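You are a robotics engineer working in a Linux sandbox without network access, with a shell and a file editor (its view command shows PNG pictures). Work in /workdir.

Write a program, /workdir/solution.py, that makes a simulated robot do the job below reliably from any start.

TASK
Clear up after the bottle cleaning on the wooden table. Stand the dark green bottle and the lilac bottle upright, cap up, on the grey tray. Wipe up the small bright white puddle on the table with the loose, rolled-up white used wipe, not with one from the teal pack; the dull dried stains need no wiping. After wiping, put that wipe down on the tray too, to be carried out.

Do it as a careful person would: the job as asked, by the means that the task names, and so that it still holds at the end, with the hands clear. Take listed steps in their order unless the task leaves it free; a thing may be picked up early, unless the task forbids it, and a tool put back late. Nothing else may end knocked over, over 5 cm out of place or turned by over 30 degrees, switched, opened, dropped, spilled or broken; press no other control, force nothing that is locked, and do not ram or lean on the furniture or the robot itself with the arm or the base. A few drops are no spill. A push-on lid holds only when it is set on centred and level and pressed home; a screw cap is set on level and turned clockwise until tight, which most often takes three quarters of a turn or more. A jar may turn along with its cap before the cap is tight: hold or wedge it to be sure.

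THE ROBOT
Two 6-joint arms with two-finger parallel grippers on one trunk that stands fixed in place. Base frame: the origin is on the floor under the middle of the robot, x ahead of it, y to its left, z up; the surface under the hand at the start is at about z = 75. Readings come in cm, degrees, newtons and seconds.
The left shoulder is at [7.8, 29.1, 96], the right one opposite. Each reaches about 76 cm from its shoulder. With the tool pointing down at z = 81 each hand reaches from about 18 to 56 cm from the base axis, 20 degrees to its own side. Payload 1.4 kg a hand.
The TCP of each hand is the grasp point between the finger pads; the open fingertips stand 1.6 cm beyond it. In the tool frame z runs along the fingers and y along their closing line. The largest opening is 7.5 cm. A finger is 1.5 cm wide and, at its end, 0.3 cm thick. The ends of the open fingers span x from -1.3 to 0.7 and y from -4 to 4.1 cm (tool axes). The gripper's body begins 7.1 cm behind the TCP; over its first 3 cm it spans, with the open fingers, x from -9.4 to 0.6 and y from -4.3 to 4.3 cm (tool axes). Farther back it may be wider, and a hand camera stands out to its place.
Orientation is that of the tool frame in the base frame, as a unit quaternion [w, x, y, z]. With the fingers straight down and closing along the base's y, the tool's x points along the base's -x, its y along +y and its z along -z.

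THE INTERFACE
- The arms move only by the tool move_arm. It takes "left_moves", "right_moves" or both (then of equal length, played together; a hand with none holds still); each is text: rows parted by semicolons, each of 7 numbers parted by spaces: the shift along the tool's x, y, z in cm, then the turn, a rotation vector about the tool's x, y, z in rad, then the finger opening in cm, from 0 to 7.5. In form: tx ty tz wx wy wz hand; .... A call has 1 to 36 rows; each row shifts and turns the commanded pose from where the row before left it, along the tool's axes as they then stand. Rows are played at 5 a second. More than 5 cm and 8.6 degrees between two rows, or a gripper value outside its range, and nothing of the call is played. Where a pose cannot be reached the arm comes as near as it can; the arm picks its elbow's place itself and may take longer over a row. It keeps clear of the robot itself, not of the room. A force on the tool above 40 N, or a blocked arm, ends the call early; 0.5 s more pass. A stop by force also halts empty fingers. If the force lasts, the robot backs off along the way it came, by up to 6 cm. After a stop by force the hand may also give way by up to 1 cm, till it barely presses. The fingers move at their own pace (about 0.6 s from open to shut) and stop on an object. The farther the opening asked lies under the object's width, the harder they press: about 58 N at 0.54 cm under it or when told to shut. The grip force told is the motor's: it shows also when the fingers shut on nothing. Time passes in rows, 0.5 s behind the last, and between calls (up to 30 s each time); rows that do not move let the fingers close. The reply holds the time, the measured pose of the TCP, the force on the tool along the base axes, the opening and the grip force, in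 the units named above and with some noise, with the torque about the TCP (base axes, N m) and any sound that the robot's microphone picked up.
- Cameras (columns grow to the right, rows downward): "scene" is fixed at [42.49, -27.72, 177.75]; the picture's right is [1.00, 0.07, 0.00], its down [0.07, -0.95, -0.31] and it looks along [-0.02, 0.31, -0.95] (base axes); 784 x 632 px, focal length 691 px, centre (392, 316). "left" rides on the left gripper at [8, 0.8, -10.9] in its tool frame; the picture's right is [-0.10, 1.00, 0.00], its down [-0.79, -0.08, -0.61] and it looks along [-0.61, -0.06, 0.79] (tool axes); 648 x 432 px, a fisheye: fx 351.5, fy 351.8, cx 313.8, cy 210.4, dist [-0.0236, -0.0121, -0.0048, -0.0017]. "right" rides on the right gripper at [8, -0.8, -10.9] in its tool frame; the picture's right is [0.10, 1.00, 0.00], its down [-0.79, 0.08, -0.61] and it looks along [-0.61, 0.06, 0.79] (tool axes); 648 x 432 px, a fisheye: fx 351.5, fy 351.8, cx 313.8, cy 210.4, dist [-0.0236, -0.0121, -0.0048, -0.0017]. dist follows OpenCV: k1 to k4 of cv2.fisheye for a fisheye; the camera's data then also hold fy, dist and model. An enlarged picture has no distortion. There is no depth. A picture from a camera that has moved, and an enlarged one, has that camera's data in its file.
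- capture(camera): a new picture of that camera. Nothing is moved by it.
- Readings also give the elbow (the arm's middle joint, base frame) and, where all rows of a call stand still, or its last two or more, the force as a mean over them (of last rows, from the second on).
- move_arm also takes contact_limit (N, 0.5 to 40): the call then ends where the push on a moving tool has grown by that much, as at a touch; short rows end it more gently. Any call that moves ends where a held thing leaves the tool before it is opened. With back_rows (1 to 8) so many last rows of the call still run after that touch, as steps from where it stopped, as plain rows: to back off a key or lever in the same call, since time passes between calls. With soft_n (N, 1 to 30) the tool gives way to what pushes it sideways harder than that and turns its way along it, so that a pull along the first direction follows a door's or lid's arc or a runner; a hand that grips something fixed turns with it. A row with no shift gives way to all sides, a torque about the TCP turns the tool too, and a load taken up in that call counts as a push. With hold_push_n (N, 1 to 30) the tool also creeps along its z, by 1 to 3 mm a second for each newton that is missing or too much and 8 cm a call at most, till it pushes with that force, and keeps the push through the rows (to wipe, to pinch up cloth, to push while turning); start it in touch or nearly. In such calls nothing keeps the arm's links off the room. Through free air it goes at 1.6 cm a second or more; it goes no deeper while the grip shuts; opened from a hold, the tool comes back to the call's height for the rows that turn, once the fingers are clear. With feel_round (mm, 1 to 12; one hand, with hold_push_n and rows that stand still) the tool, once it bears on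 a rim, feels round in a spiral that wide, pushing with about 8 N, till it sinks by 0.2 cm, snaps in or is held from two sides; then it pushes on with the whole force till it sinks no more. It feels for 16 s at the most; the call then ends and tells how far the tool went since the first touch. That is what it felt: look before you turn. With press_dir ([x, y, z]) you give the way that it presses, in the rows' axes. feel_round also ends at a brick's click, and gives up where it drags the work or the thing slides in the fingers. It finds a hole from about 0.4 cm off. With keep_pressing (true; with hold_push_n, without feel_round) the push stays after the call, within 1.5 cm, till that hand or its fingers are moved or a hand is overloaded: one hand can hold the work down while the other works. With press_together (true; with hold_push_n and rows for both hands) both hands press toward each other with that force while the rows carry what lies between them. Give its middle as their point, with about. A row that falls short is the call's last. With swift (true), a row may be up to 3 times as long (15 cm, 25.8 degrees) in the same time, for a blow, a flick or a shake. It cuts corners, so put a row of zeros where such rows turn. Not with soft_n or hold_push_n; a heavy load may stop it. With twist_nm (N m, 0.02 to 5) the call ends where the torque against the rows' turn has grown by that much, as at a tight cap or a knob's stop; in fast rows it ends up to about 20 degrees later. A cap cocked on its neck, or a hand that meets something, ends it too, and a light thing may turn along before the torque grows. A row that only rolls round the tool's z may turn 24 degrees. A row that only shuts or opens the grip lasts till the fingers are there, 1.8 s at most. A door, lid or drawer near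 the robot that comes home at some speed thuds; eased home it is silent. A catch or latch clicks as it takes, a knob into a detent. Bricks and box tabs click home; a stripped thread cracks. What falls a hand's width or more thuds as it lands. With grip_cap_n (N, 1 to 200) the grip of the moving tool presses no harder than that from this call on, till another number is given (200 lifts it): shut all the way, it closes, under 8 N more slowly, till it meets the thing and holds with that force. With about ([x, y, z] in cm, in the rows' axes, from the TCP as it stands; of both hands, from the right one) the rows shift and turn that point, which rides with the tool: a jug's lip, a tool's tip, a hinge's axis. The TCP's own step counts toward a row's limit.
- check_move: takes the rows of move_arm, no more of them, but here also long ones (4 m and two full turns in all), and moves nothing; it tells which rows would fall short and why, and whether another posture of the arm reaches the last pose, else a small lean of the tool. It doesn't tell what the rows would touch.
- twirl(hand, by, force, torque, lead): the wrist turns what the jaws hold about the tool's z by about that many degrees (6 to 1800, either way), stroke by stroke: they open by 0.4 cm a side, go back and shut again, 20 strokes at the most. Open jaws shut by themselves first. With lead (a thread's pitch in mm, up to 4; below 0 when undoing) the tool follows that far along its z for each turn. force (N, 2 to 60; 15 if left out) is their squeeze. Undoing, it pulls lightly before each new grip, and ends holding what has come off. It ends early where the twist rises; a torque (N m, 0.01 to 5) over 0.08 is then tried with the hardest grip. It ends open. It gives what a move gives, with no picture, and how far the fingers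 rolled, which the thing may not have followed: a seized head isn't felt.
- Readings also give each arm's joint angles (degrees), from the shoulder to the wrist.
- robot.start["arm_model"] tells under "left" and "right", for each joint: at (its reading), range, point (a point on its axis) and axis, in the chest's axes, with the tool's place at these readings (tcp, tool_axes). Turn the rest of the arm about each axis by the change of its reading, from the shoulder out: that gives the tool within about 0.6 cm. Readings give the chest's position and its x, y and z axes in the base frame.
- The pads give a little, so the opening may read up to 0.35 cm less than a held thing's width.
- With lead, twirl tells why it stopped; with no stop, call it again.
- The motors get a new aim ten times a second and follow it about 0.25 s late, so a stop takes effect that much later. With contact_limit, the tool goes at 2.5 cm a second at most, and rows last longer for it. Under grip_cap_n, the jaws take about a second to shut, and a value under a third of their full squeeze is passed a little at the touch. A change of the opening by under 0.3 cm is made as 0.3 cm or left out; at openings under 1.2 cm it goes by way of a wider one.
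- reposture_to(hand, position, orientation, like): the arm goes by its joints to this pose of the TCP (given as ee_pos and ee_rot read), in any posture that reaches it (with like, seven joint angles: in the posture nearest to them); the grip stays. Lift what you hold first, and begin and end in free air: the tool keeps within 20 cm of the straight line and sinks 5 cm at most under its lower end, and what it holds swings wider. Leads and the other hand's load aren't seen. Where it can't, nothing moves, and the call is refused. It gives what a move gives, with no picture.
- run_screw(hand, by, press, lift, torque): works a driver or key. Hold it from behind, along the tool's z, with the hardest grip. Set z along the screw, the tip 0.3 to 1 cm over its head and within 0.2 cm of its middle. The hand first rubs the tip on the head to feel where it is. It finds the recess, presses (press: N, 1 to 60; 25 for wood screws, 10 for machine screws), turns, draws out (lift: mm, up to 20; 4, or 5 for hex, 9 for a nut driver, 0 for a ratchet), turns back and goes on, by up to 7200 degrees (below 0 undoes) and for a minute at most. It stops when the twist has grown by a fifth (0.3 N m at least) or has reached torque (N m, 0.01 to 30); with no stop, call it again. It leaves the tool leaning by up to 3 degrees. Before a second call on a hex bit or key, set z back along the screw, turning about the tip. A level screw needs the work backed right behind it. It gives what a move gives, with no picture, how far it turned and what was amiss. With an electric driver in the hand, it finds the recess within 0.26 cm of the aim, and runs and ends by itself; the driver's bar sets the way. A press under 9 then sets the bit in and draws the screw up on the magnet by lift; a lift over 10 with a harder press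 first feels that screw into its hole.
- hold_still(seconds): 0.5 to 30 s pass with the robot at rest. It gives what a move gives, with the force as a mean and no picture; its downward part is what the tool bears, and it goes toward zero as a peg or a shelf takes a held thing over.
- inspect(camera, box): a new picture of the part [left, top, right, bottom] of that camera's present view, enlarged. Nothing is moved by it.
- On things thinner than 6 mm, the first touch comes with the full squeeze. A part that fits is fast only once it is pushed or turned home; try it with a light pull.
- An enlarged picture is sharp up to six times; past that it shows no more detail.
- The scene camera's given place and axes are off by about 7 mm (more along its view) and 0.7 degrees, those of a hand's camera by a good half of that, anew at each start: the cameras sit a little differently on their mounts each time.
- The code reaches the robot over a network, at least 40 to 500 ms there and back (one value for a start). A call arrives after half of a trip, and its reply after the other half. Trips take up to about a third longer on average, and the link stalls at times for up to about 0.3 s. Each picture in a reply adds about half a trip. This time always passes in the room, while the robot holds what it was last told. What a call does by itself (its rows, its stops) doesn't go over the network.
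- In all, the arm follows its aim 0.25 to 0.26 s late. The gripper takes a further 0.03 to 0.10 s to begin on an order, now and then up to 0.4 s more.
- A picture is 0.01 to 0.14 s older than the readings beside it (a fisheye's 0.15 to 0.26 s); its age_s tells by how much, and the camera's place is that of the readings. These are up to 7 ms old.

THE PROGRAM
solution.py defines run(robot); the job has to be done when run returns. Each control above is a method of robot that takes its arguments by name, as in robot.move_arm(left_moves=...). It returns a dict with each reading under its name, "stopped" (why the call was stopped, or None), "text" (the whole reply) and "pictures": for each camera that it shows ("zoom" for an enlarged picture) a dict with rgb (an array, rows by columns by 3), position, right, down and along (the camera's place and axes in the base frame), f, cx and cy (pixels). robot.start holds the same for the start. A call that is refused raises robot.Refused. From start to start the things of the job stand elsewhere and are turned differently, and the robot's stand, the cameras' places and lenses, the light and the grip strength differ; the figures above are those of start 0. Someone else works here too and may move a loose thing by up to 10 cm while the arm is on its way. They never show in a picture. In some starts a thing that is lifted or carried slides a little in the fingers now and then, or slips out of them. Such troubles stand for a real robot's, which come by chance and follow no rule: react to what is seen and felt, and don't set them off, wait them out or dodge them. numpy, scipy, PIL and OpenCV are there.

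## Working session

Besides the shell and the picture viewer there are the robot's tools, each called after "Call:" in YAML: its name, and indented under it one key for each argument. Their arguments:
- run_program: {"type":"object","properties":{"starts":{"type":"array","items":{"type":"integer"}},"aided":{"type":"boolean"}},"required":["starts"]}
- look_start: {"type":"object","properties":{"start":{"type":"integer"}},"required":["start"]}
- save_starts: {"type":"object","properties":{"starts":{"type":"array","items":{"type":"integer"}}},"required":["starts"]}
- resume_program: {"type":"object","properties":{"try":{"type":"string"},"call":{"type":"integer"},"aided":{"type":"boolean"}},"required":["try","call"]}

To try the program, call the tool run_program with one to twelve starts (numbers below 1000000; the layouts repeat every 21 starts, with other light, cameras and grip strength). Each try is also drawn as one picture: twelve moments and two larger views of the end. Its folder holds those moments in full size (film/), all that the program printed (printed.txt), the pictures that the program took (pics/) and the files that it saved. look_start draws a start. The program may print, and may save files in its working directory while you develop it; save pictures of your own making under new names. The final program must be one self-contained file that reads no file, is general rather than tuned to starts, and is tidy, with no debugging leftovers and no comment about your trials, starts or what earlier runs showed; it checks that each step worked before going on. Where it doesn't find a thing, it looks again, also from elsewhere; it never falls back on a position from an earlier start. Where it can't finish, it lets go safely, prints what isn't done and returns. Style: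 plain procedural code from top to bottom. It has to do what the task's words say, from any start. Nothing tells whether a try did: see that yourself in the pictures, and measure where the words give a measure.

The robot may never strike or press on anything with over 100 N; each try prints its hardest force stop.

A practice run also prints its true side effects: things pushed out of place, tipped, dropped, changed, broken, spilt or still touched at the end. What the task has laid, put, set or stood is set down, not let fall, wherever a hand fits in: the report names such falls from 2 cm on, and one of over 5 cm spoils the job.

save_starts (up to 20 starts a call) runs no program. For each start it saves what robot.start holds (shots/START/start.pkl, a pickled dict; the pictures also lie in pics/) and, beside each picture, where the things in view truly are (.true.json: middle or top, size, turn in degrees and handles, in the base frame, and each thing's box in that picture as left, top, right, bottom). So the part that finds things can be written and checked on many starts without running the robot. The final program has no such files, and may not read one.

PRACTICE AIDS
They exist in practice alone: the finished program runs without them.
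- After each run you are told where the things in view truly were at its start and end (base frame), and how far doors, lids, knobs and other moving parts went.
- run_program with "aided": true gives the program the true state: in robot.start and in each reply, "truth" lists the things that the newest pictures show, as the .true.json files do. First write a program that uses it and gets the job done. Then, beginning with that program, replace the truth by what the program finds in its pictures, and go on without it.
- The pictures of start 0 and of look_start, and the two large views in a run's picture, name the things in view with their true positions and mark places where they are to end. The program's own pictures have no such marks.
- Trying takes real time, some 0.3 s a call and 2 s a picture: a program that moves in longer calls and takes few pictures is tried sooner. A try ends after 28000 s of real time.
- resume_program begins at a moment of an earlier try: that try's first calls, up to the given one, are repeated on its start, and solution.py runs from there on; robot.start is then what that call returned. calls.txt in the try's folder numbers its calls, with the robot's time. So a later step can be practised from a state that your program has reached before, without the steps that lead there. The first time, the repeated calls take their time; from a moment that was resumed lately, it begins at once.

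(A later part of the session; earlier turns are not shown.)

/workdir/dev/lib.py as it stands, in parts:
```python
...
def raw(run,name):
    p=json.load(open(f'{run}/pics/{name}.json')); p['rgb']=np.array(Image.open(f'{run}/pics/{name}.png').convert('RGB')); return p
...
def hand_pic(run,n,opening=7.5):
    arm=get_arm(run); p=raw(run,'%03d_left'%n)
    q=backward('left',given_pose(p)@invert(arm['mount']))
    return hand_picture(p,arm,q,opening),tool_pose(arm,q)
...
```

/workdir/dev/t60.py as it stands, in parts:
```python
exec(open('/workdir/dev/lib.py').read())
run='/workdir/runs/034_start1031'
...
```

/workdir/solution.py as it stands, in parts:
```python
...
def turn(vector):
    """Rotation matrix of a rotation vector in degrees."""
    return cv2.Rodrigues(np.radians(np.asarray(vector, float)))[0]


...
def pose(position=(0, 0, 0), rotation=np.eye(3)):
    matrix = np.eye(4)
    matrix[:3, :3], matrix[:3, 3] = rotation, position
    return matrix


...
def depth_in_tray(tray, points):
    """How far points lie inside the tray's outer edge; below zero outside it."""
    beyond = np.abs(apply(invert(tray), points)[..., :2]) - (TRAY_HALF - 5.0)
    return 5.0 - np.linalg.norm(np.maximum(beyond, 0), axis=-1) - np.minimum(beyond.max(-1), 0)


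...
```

View /workdir/dev/t.png

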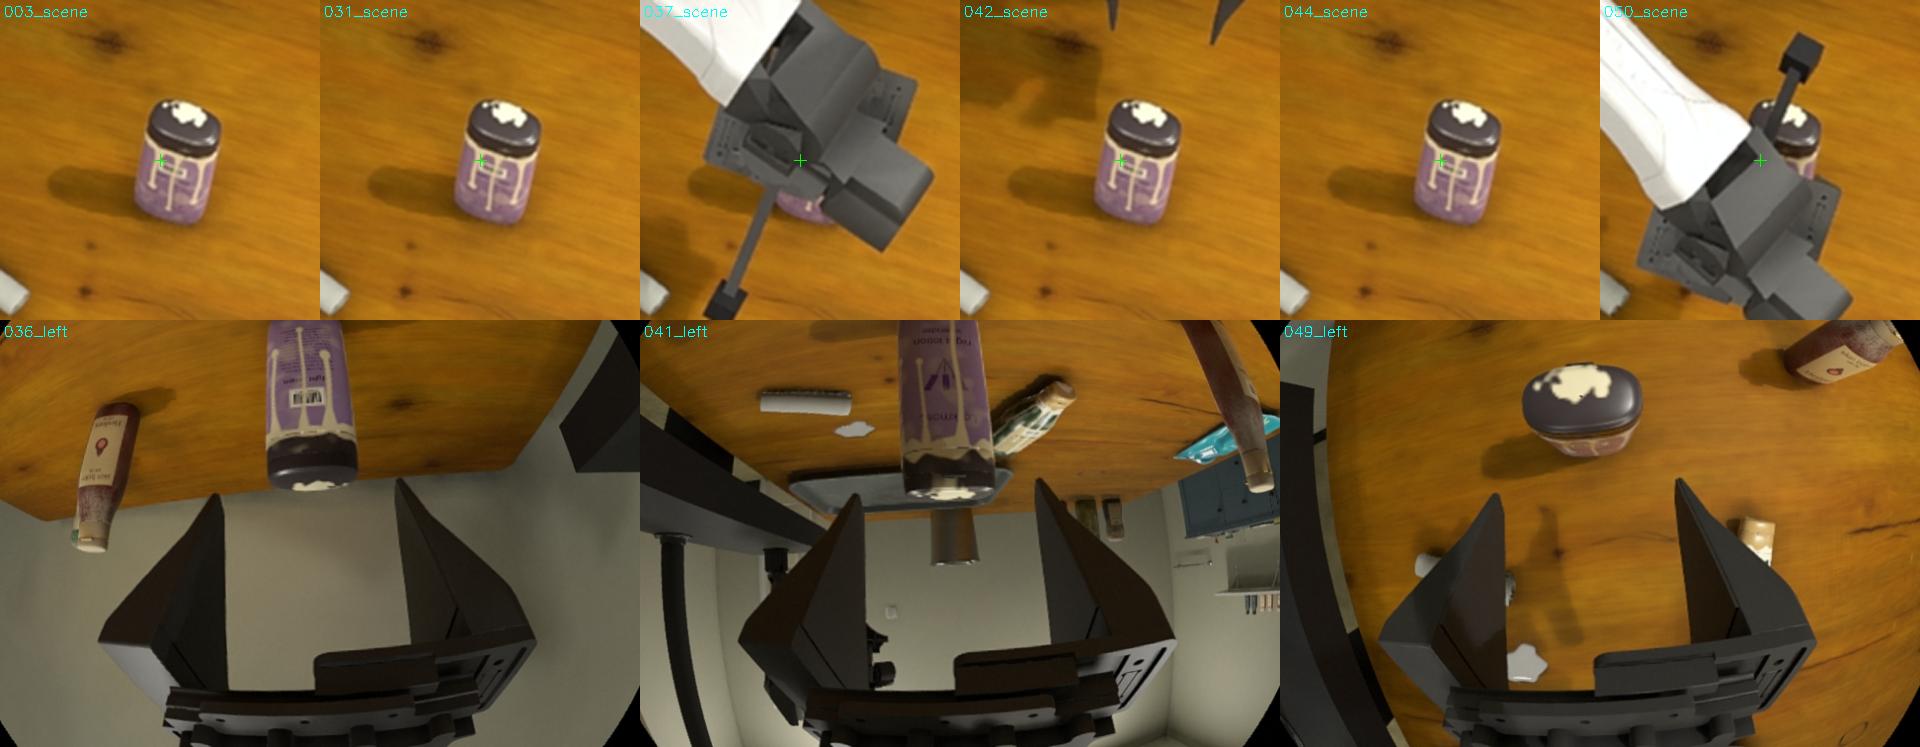

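```bash
cd /workdir && cat > dev/t61.py <<'EOF'
exec(open('/workdir/dev/lib.py').read())
P={1008:(56,79,119,141),1031:(62,87,123,147),1054:(56,83,120,142),1077:(57,83,112,135),1100:(63,88,120,146),1123:(51,78,115,136),
1146:(58,88,124,148),1169:(53,81,123,144),1192:(53,83,124,145),1215:(50,76,113,135),1238:(52,79,116,137),1261:(56,80,114,140)}
rows=[]
for s,ns in P.items():
    r=[]
    for n in ns:
        t=cv2.resize(raw(f'/workdir/runs/034_start{s}','%03d_left'%n)['rgb'][:330,160:490],(230,230),interpolation=cv2.INTER_AREA)[...,::-1].copy()
        t=cv2.convertScaleAbs(t,alpha=1.4); cv2.putText(t,f'{s}/{n}',(3,14),0,0.45,(255,255,0),1); r.append(t)
    rows.append(np.hstack(r))
cv2.imwrite('/workdir/dev/t.png',np.vstack([np.hstack(rows[i:i+2]) for i in range(0,12,2)]))
# true end places as reported: tray (x,y,yaw), green, lilac, wipe middle, wipe corners
E={1008:((45.1,-17.4,-174),(56.3,-13.8),(35.2,-24.9),(39.3,-14.7),[(34.3,-15.7),(37.3,-18.3),(34.6,-17.5)]),
1031:((40,-20,0),(54.4,-11.8),(40.5,-11.7),(33.2,-15.4),[(36.4,-11.5),(35.9,-11.3)]),
1054:((40,-20,0),(28.9,-29.1),(43.6,-14.8),(33.5,-13.0),[(38.5,-12.1),(35,-10),(38.1,-11)]),
1077:((40,-20,0),(26.4,-29.3),(43.5,-15.5),(33.2,-13.9),[(37.5,-11.1),(33.2,-9.3),(37.5,-10.4)]),
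1100:((40,-20,0),(29.4,-28.7),(43.3,-14),(33.4,-12.3),[(38,-10.4),(33,-7.5),(36.9,-9.1)]),
1123:((40,-20,0),(51.3,-22.8),(31.5,-25.4),(33.5,-15.2),[(28.5,-16.2),(32,-19.4)]),
1146:((44.4,-18.5,178),(41.9,-24.5),(50.5,-13.2),(36.8,-13.5),[(40.6,-10.8),(37,-8.8),(40,-9.6)]),
1169:((42.4,-6.2,-10),(53.4,-14.5),(33,-10.6),(37.2,0.8),[(32.7,3.3),(32.5,1.6)]),
1192:((56.6,0,45),(65.7,7.9),(52.7,-12),(55.6,11.1),[(58.1,15.7),(53.6,14.4),(54.9,16.4)]),
1215:((41.4,-12.5,-7),(51.4,-5.1),(38.3,-18.1),(33.1,-7.2),[(29,-10.2),(33.1,-11.5)]),
1238:((47.4,-19.3,-5),(56.2,-17.5),(35.8,-24),(38.4,-14.7),[(34,-17.7),(38.5,-18.9)]),
1261:((42.3,-8.3,177),(28.2,-16.4),(45.6,-3),(35.1,-3.2),[(38.3,0.7),(37.5,0.9)])}
for s,(t,g,l,w,c) in E.items():
    T=pose([t[0],t[1],0],turn(t[2]*Z)); d=lambda p:round(float(depth_in_tray(T,[*p,0])),1)
    print(s,'inside tray edge: green',d(g),'lilac',d(l),'wipe',d(w),'corner',min(map(d,c)))
EOF
python dev/t61.py; cmp solution.py runs/034_start1261/solution.py && echo same; grep -c "^def \|^class " solution.py; grep -n "open(\|truth\|pickle\|import os" solution.py
```

```text
1008 inside tray edge: green 10.0 lilac 9.6 wipe 12.7 corner 10.9
1031 inside tray edge: green 7.1 lilac 7.7 wipe 11.4 corner 7.3
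1054 inside tray edge: green 6.9 lilac 10.8 wipe 9.0 corner 6.0
1077 inside tray edge: green 6.7 lilac 11.5 wipe 9.9 corner 5.3
1100 inside tray edge: green 7.3 lilac 10.0 wipe 8.3 corner 3.5
1123 inside tray edge: green 10.2 lilac 10.6 wipe 11.2 corner 10.0
1146 inside tray edge: green 9.9 lilac 10.5 wipe 11.3 corner 6.6
1169 inside tray edge: green 9.2 lilac 10.0 wipe 10.0 corner 8.3
1192 inside tray edge: green 9.5 lilac 10.3 wipe 7.4 corner 3.2
1215 inside tray edge: green 7.4 lilac 10.1 wipe 11.8 corner 8.9
1238 inside tray edge: green 12.9 lilac 10.3 wipe 12.1 corner 8.0
1261 inside tray edge: green 7.2 lilac 10.5 wipe 11.3 corner 7.1
same
155
```

View /workdir/dev/t.png

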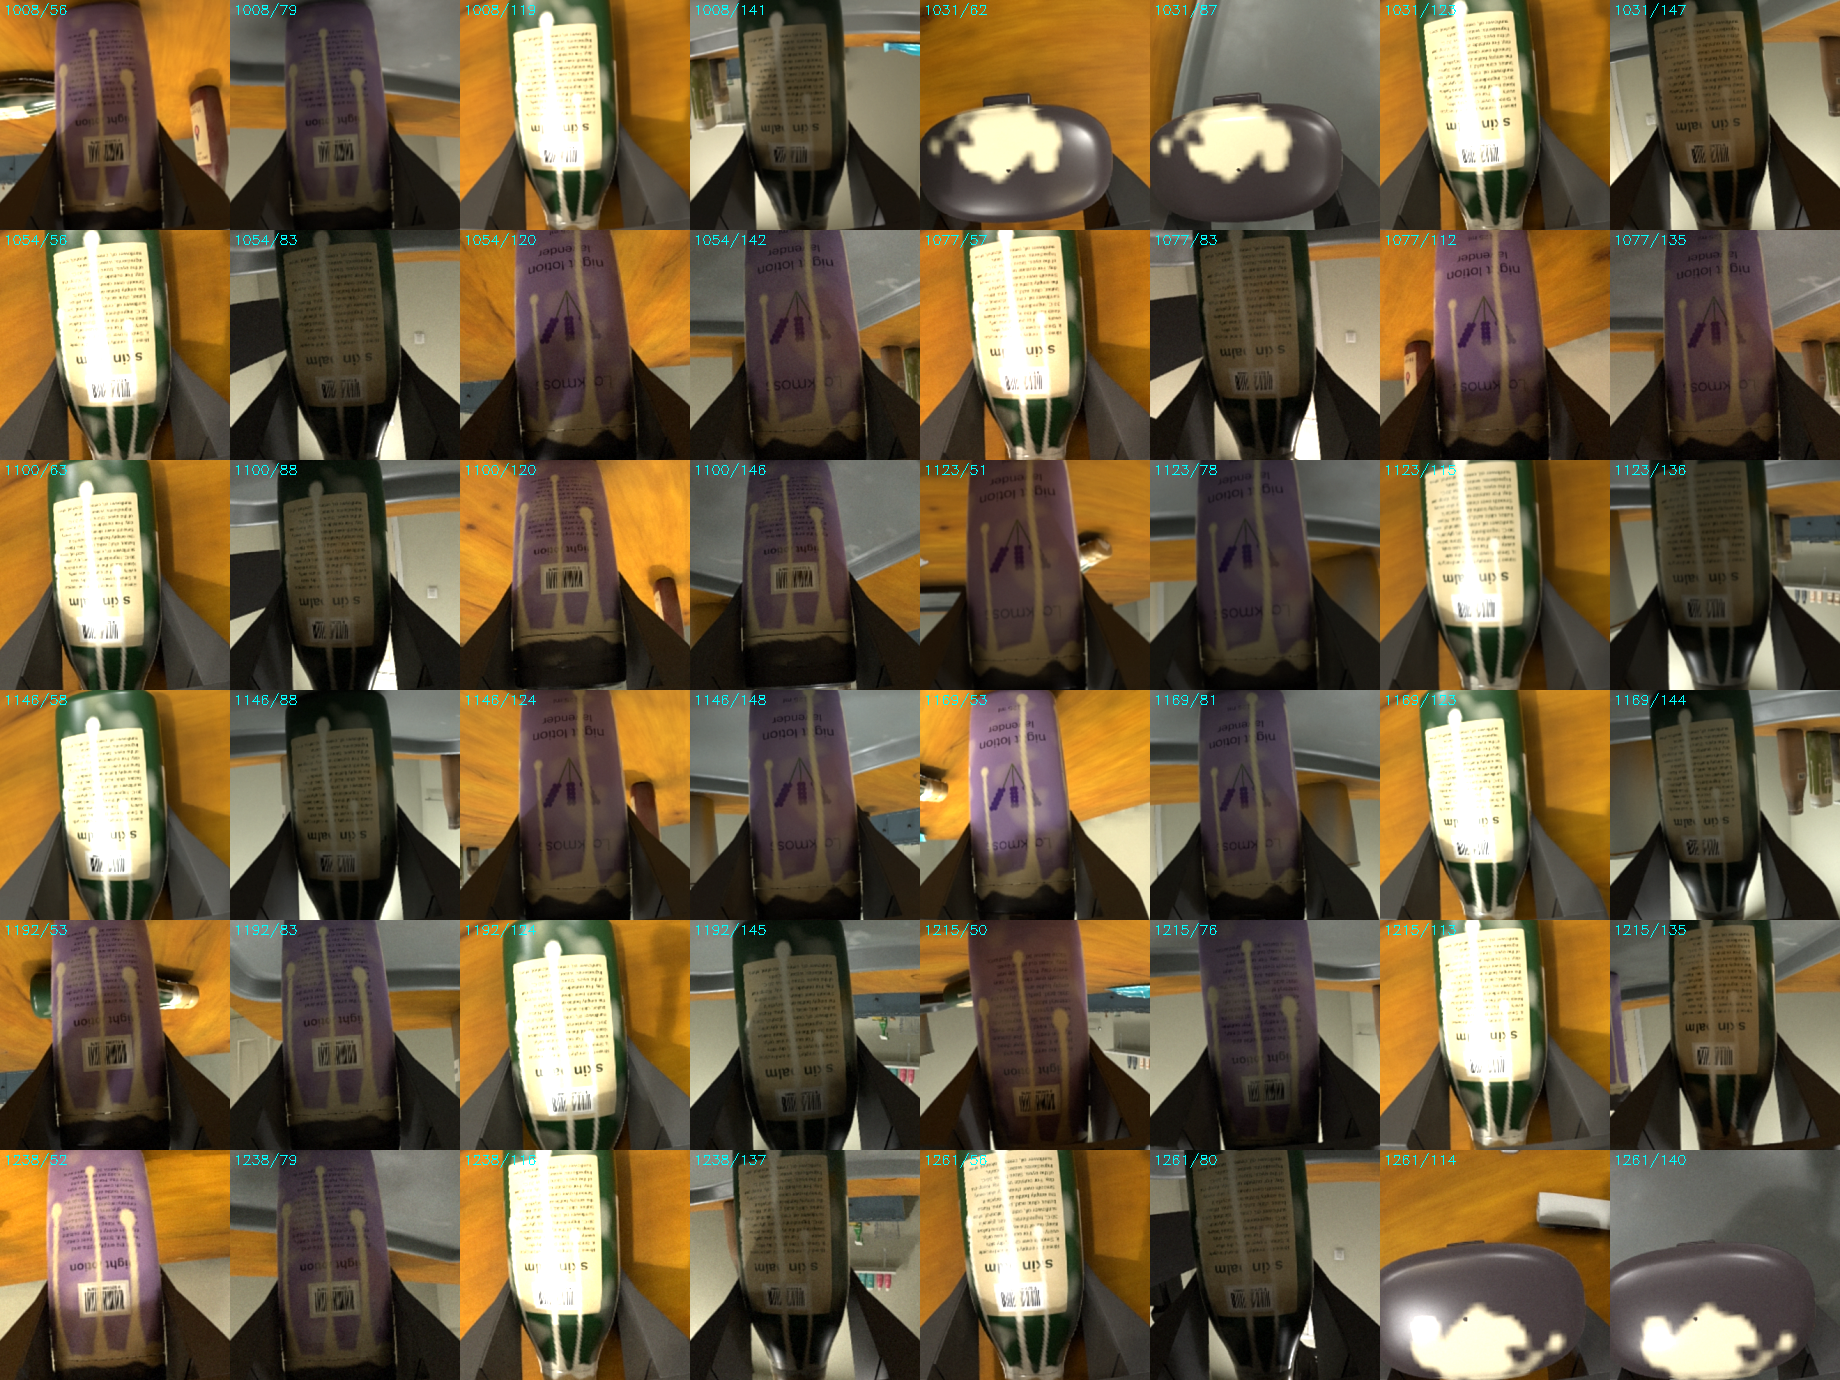

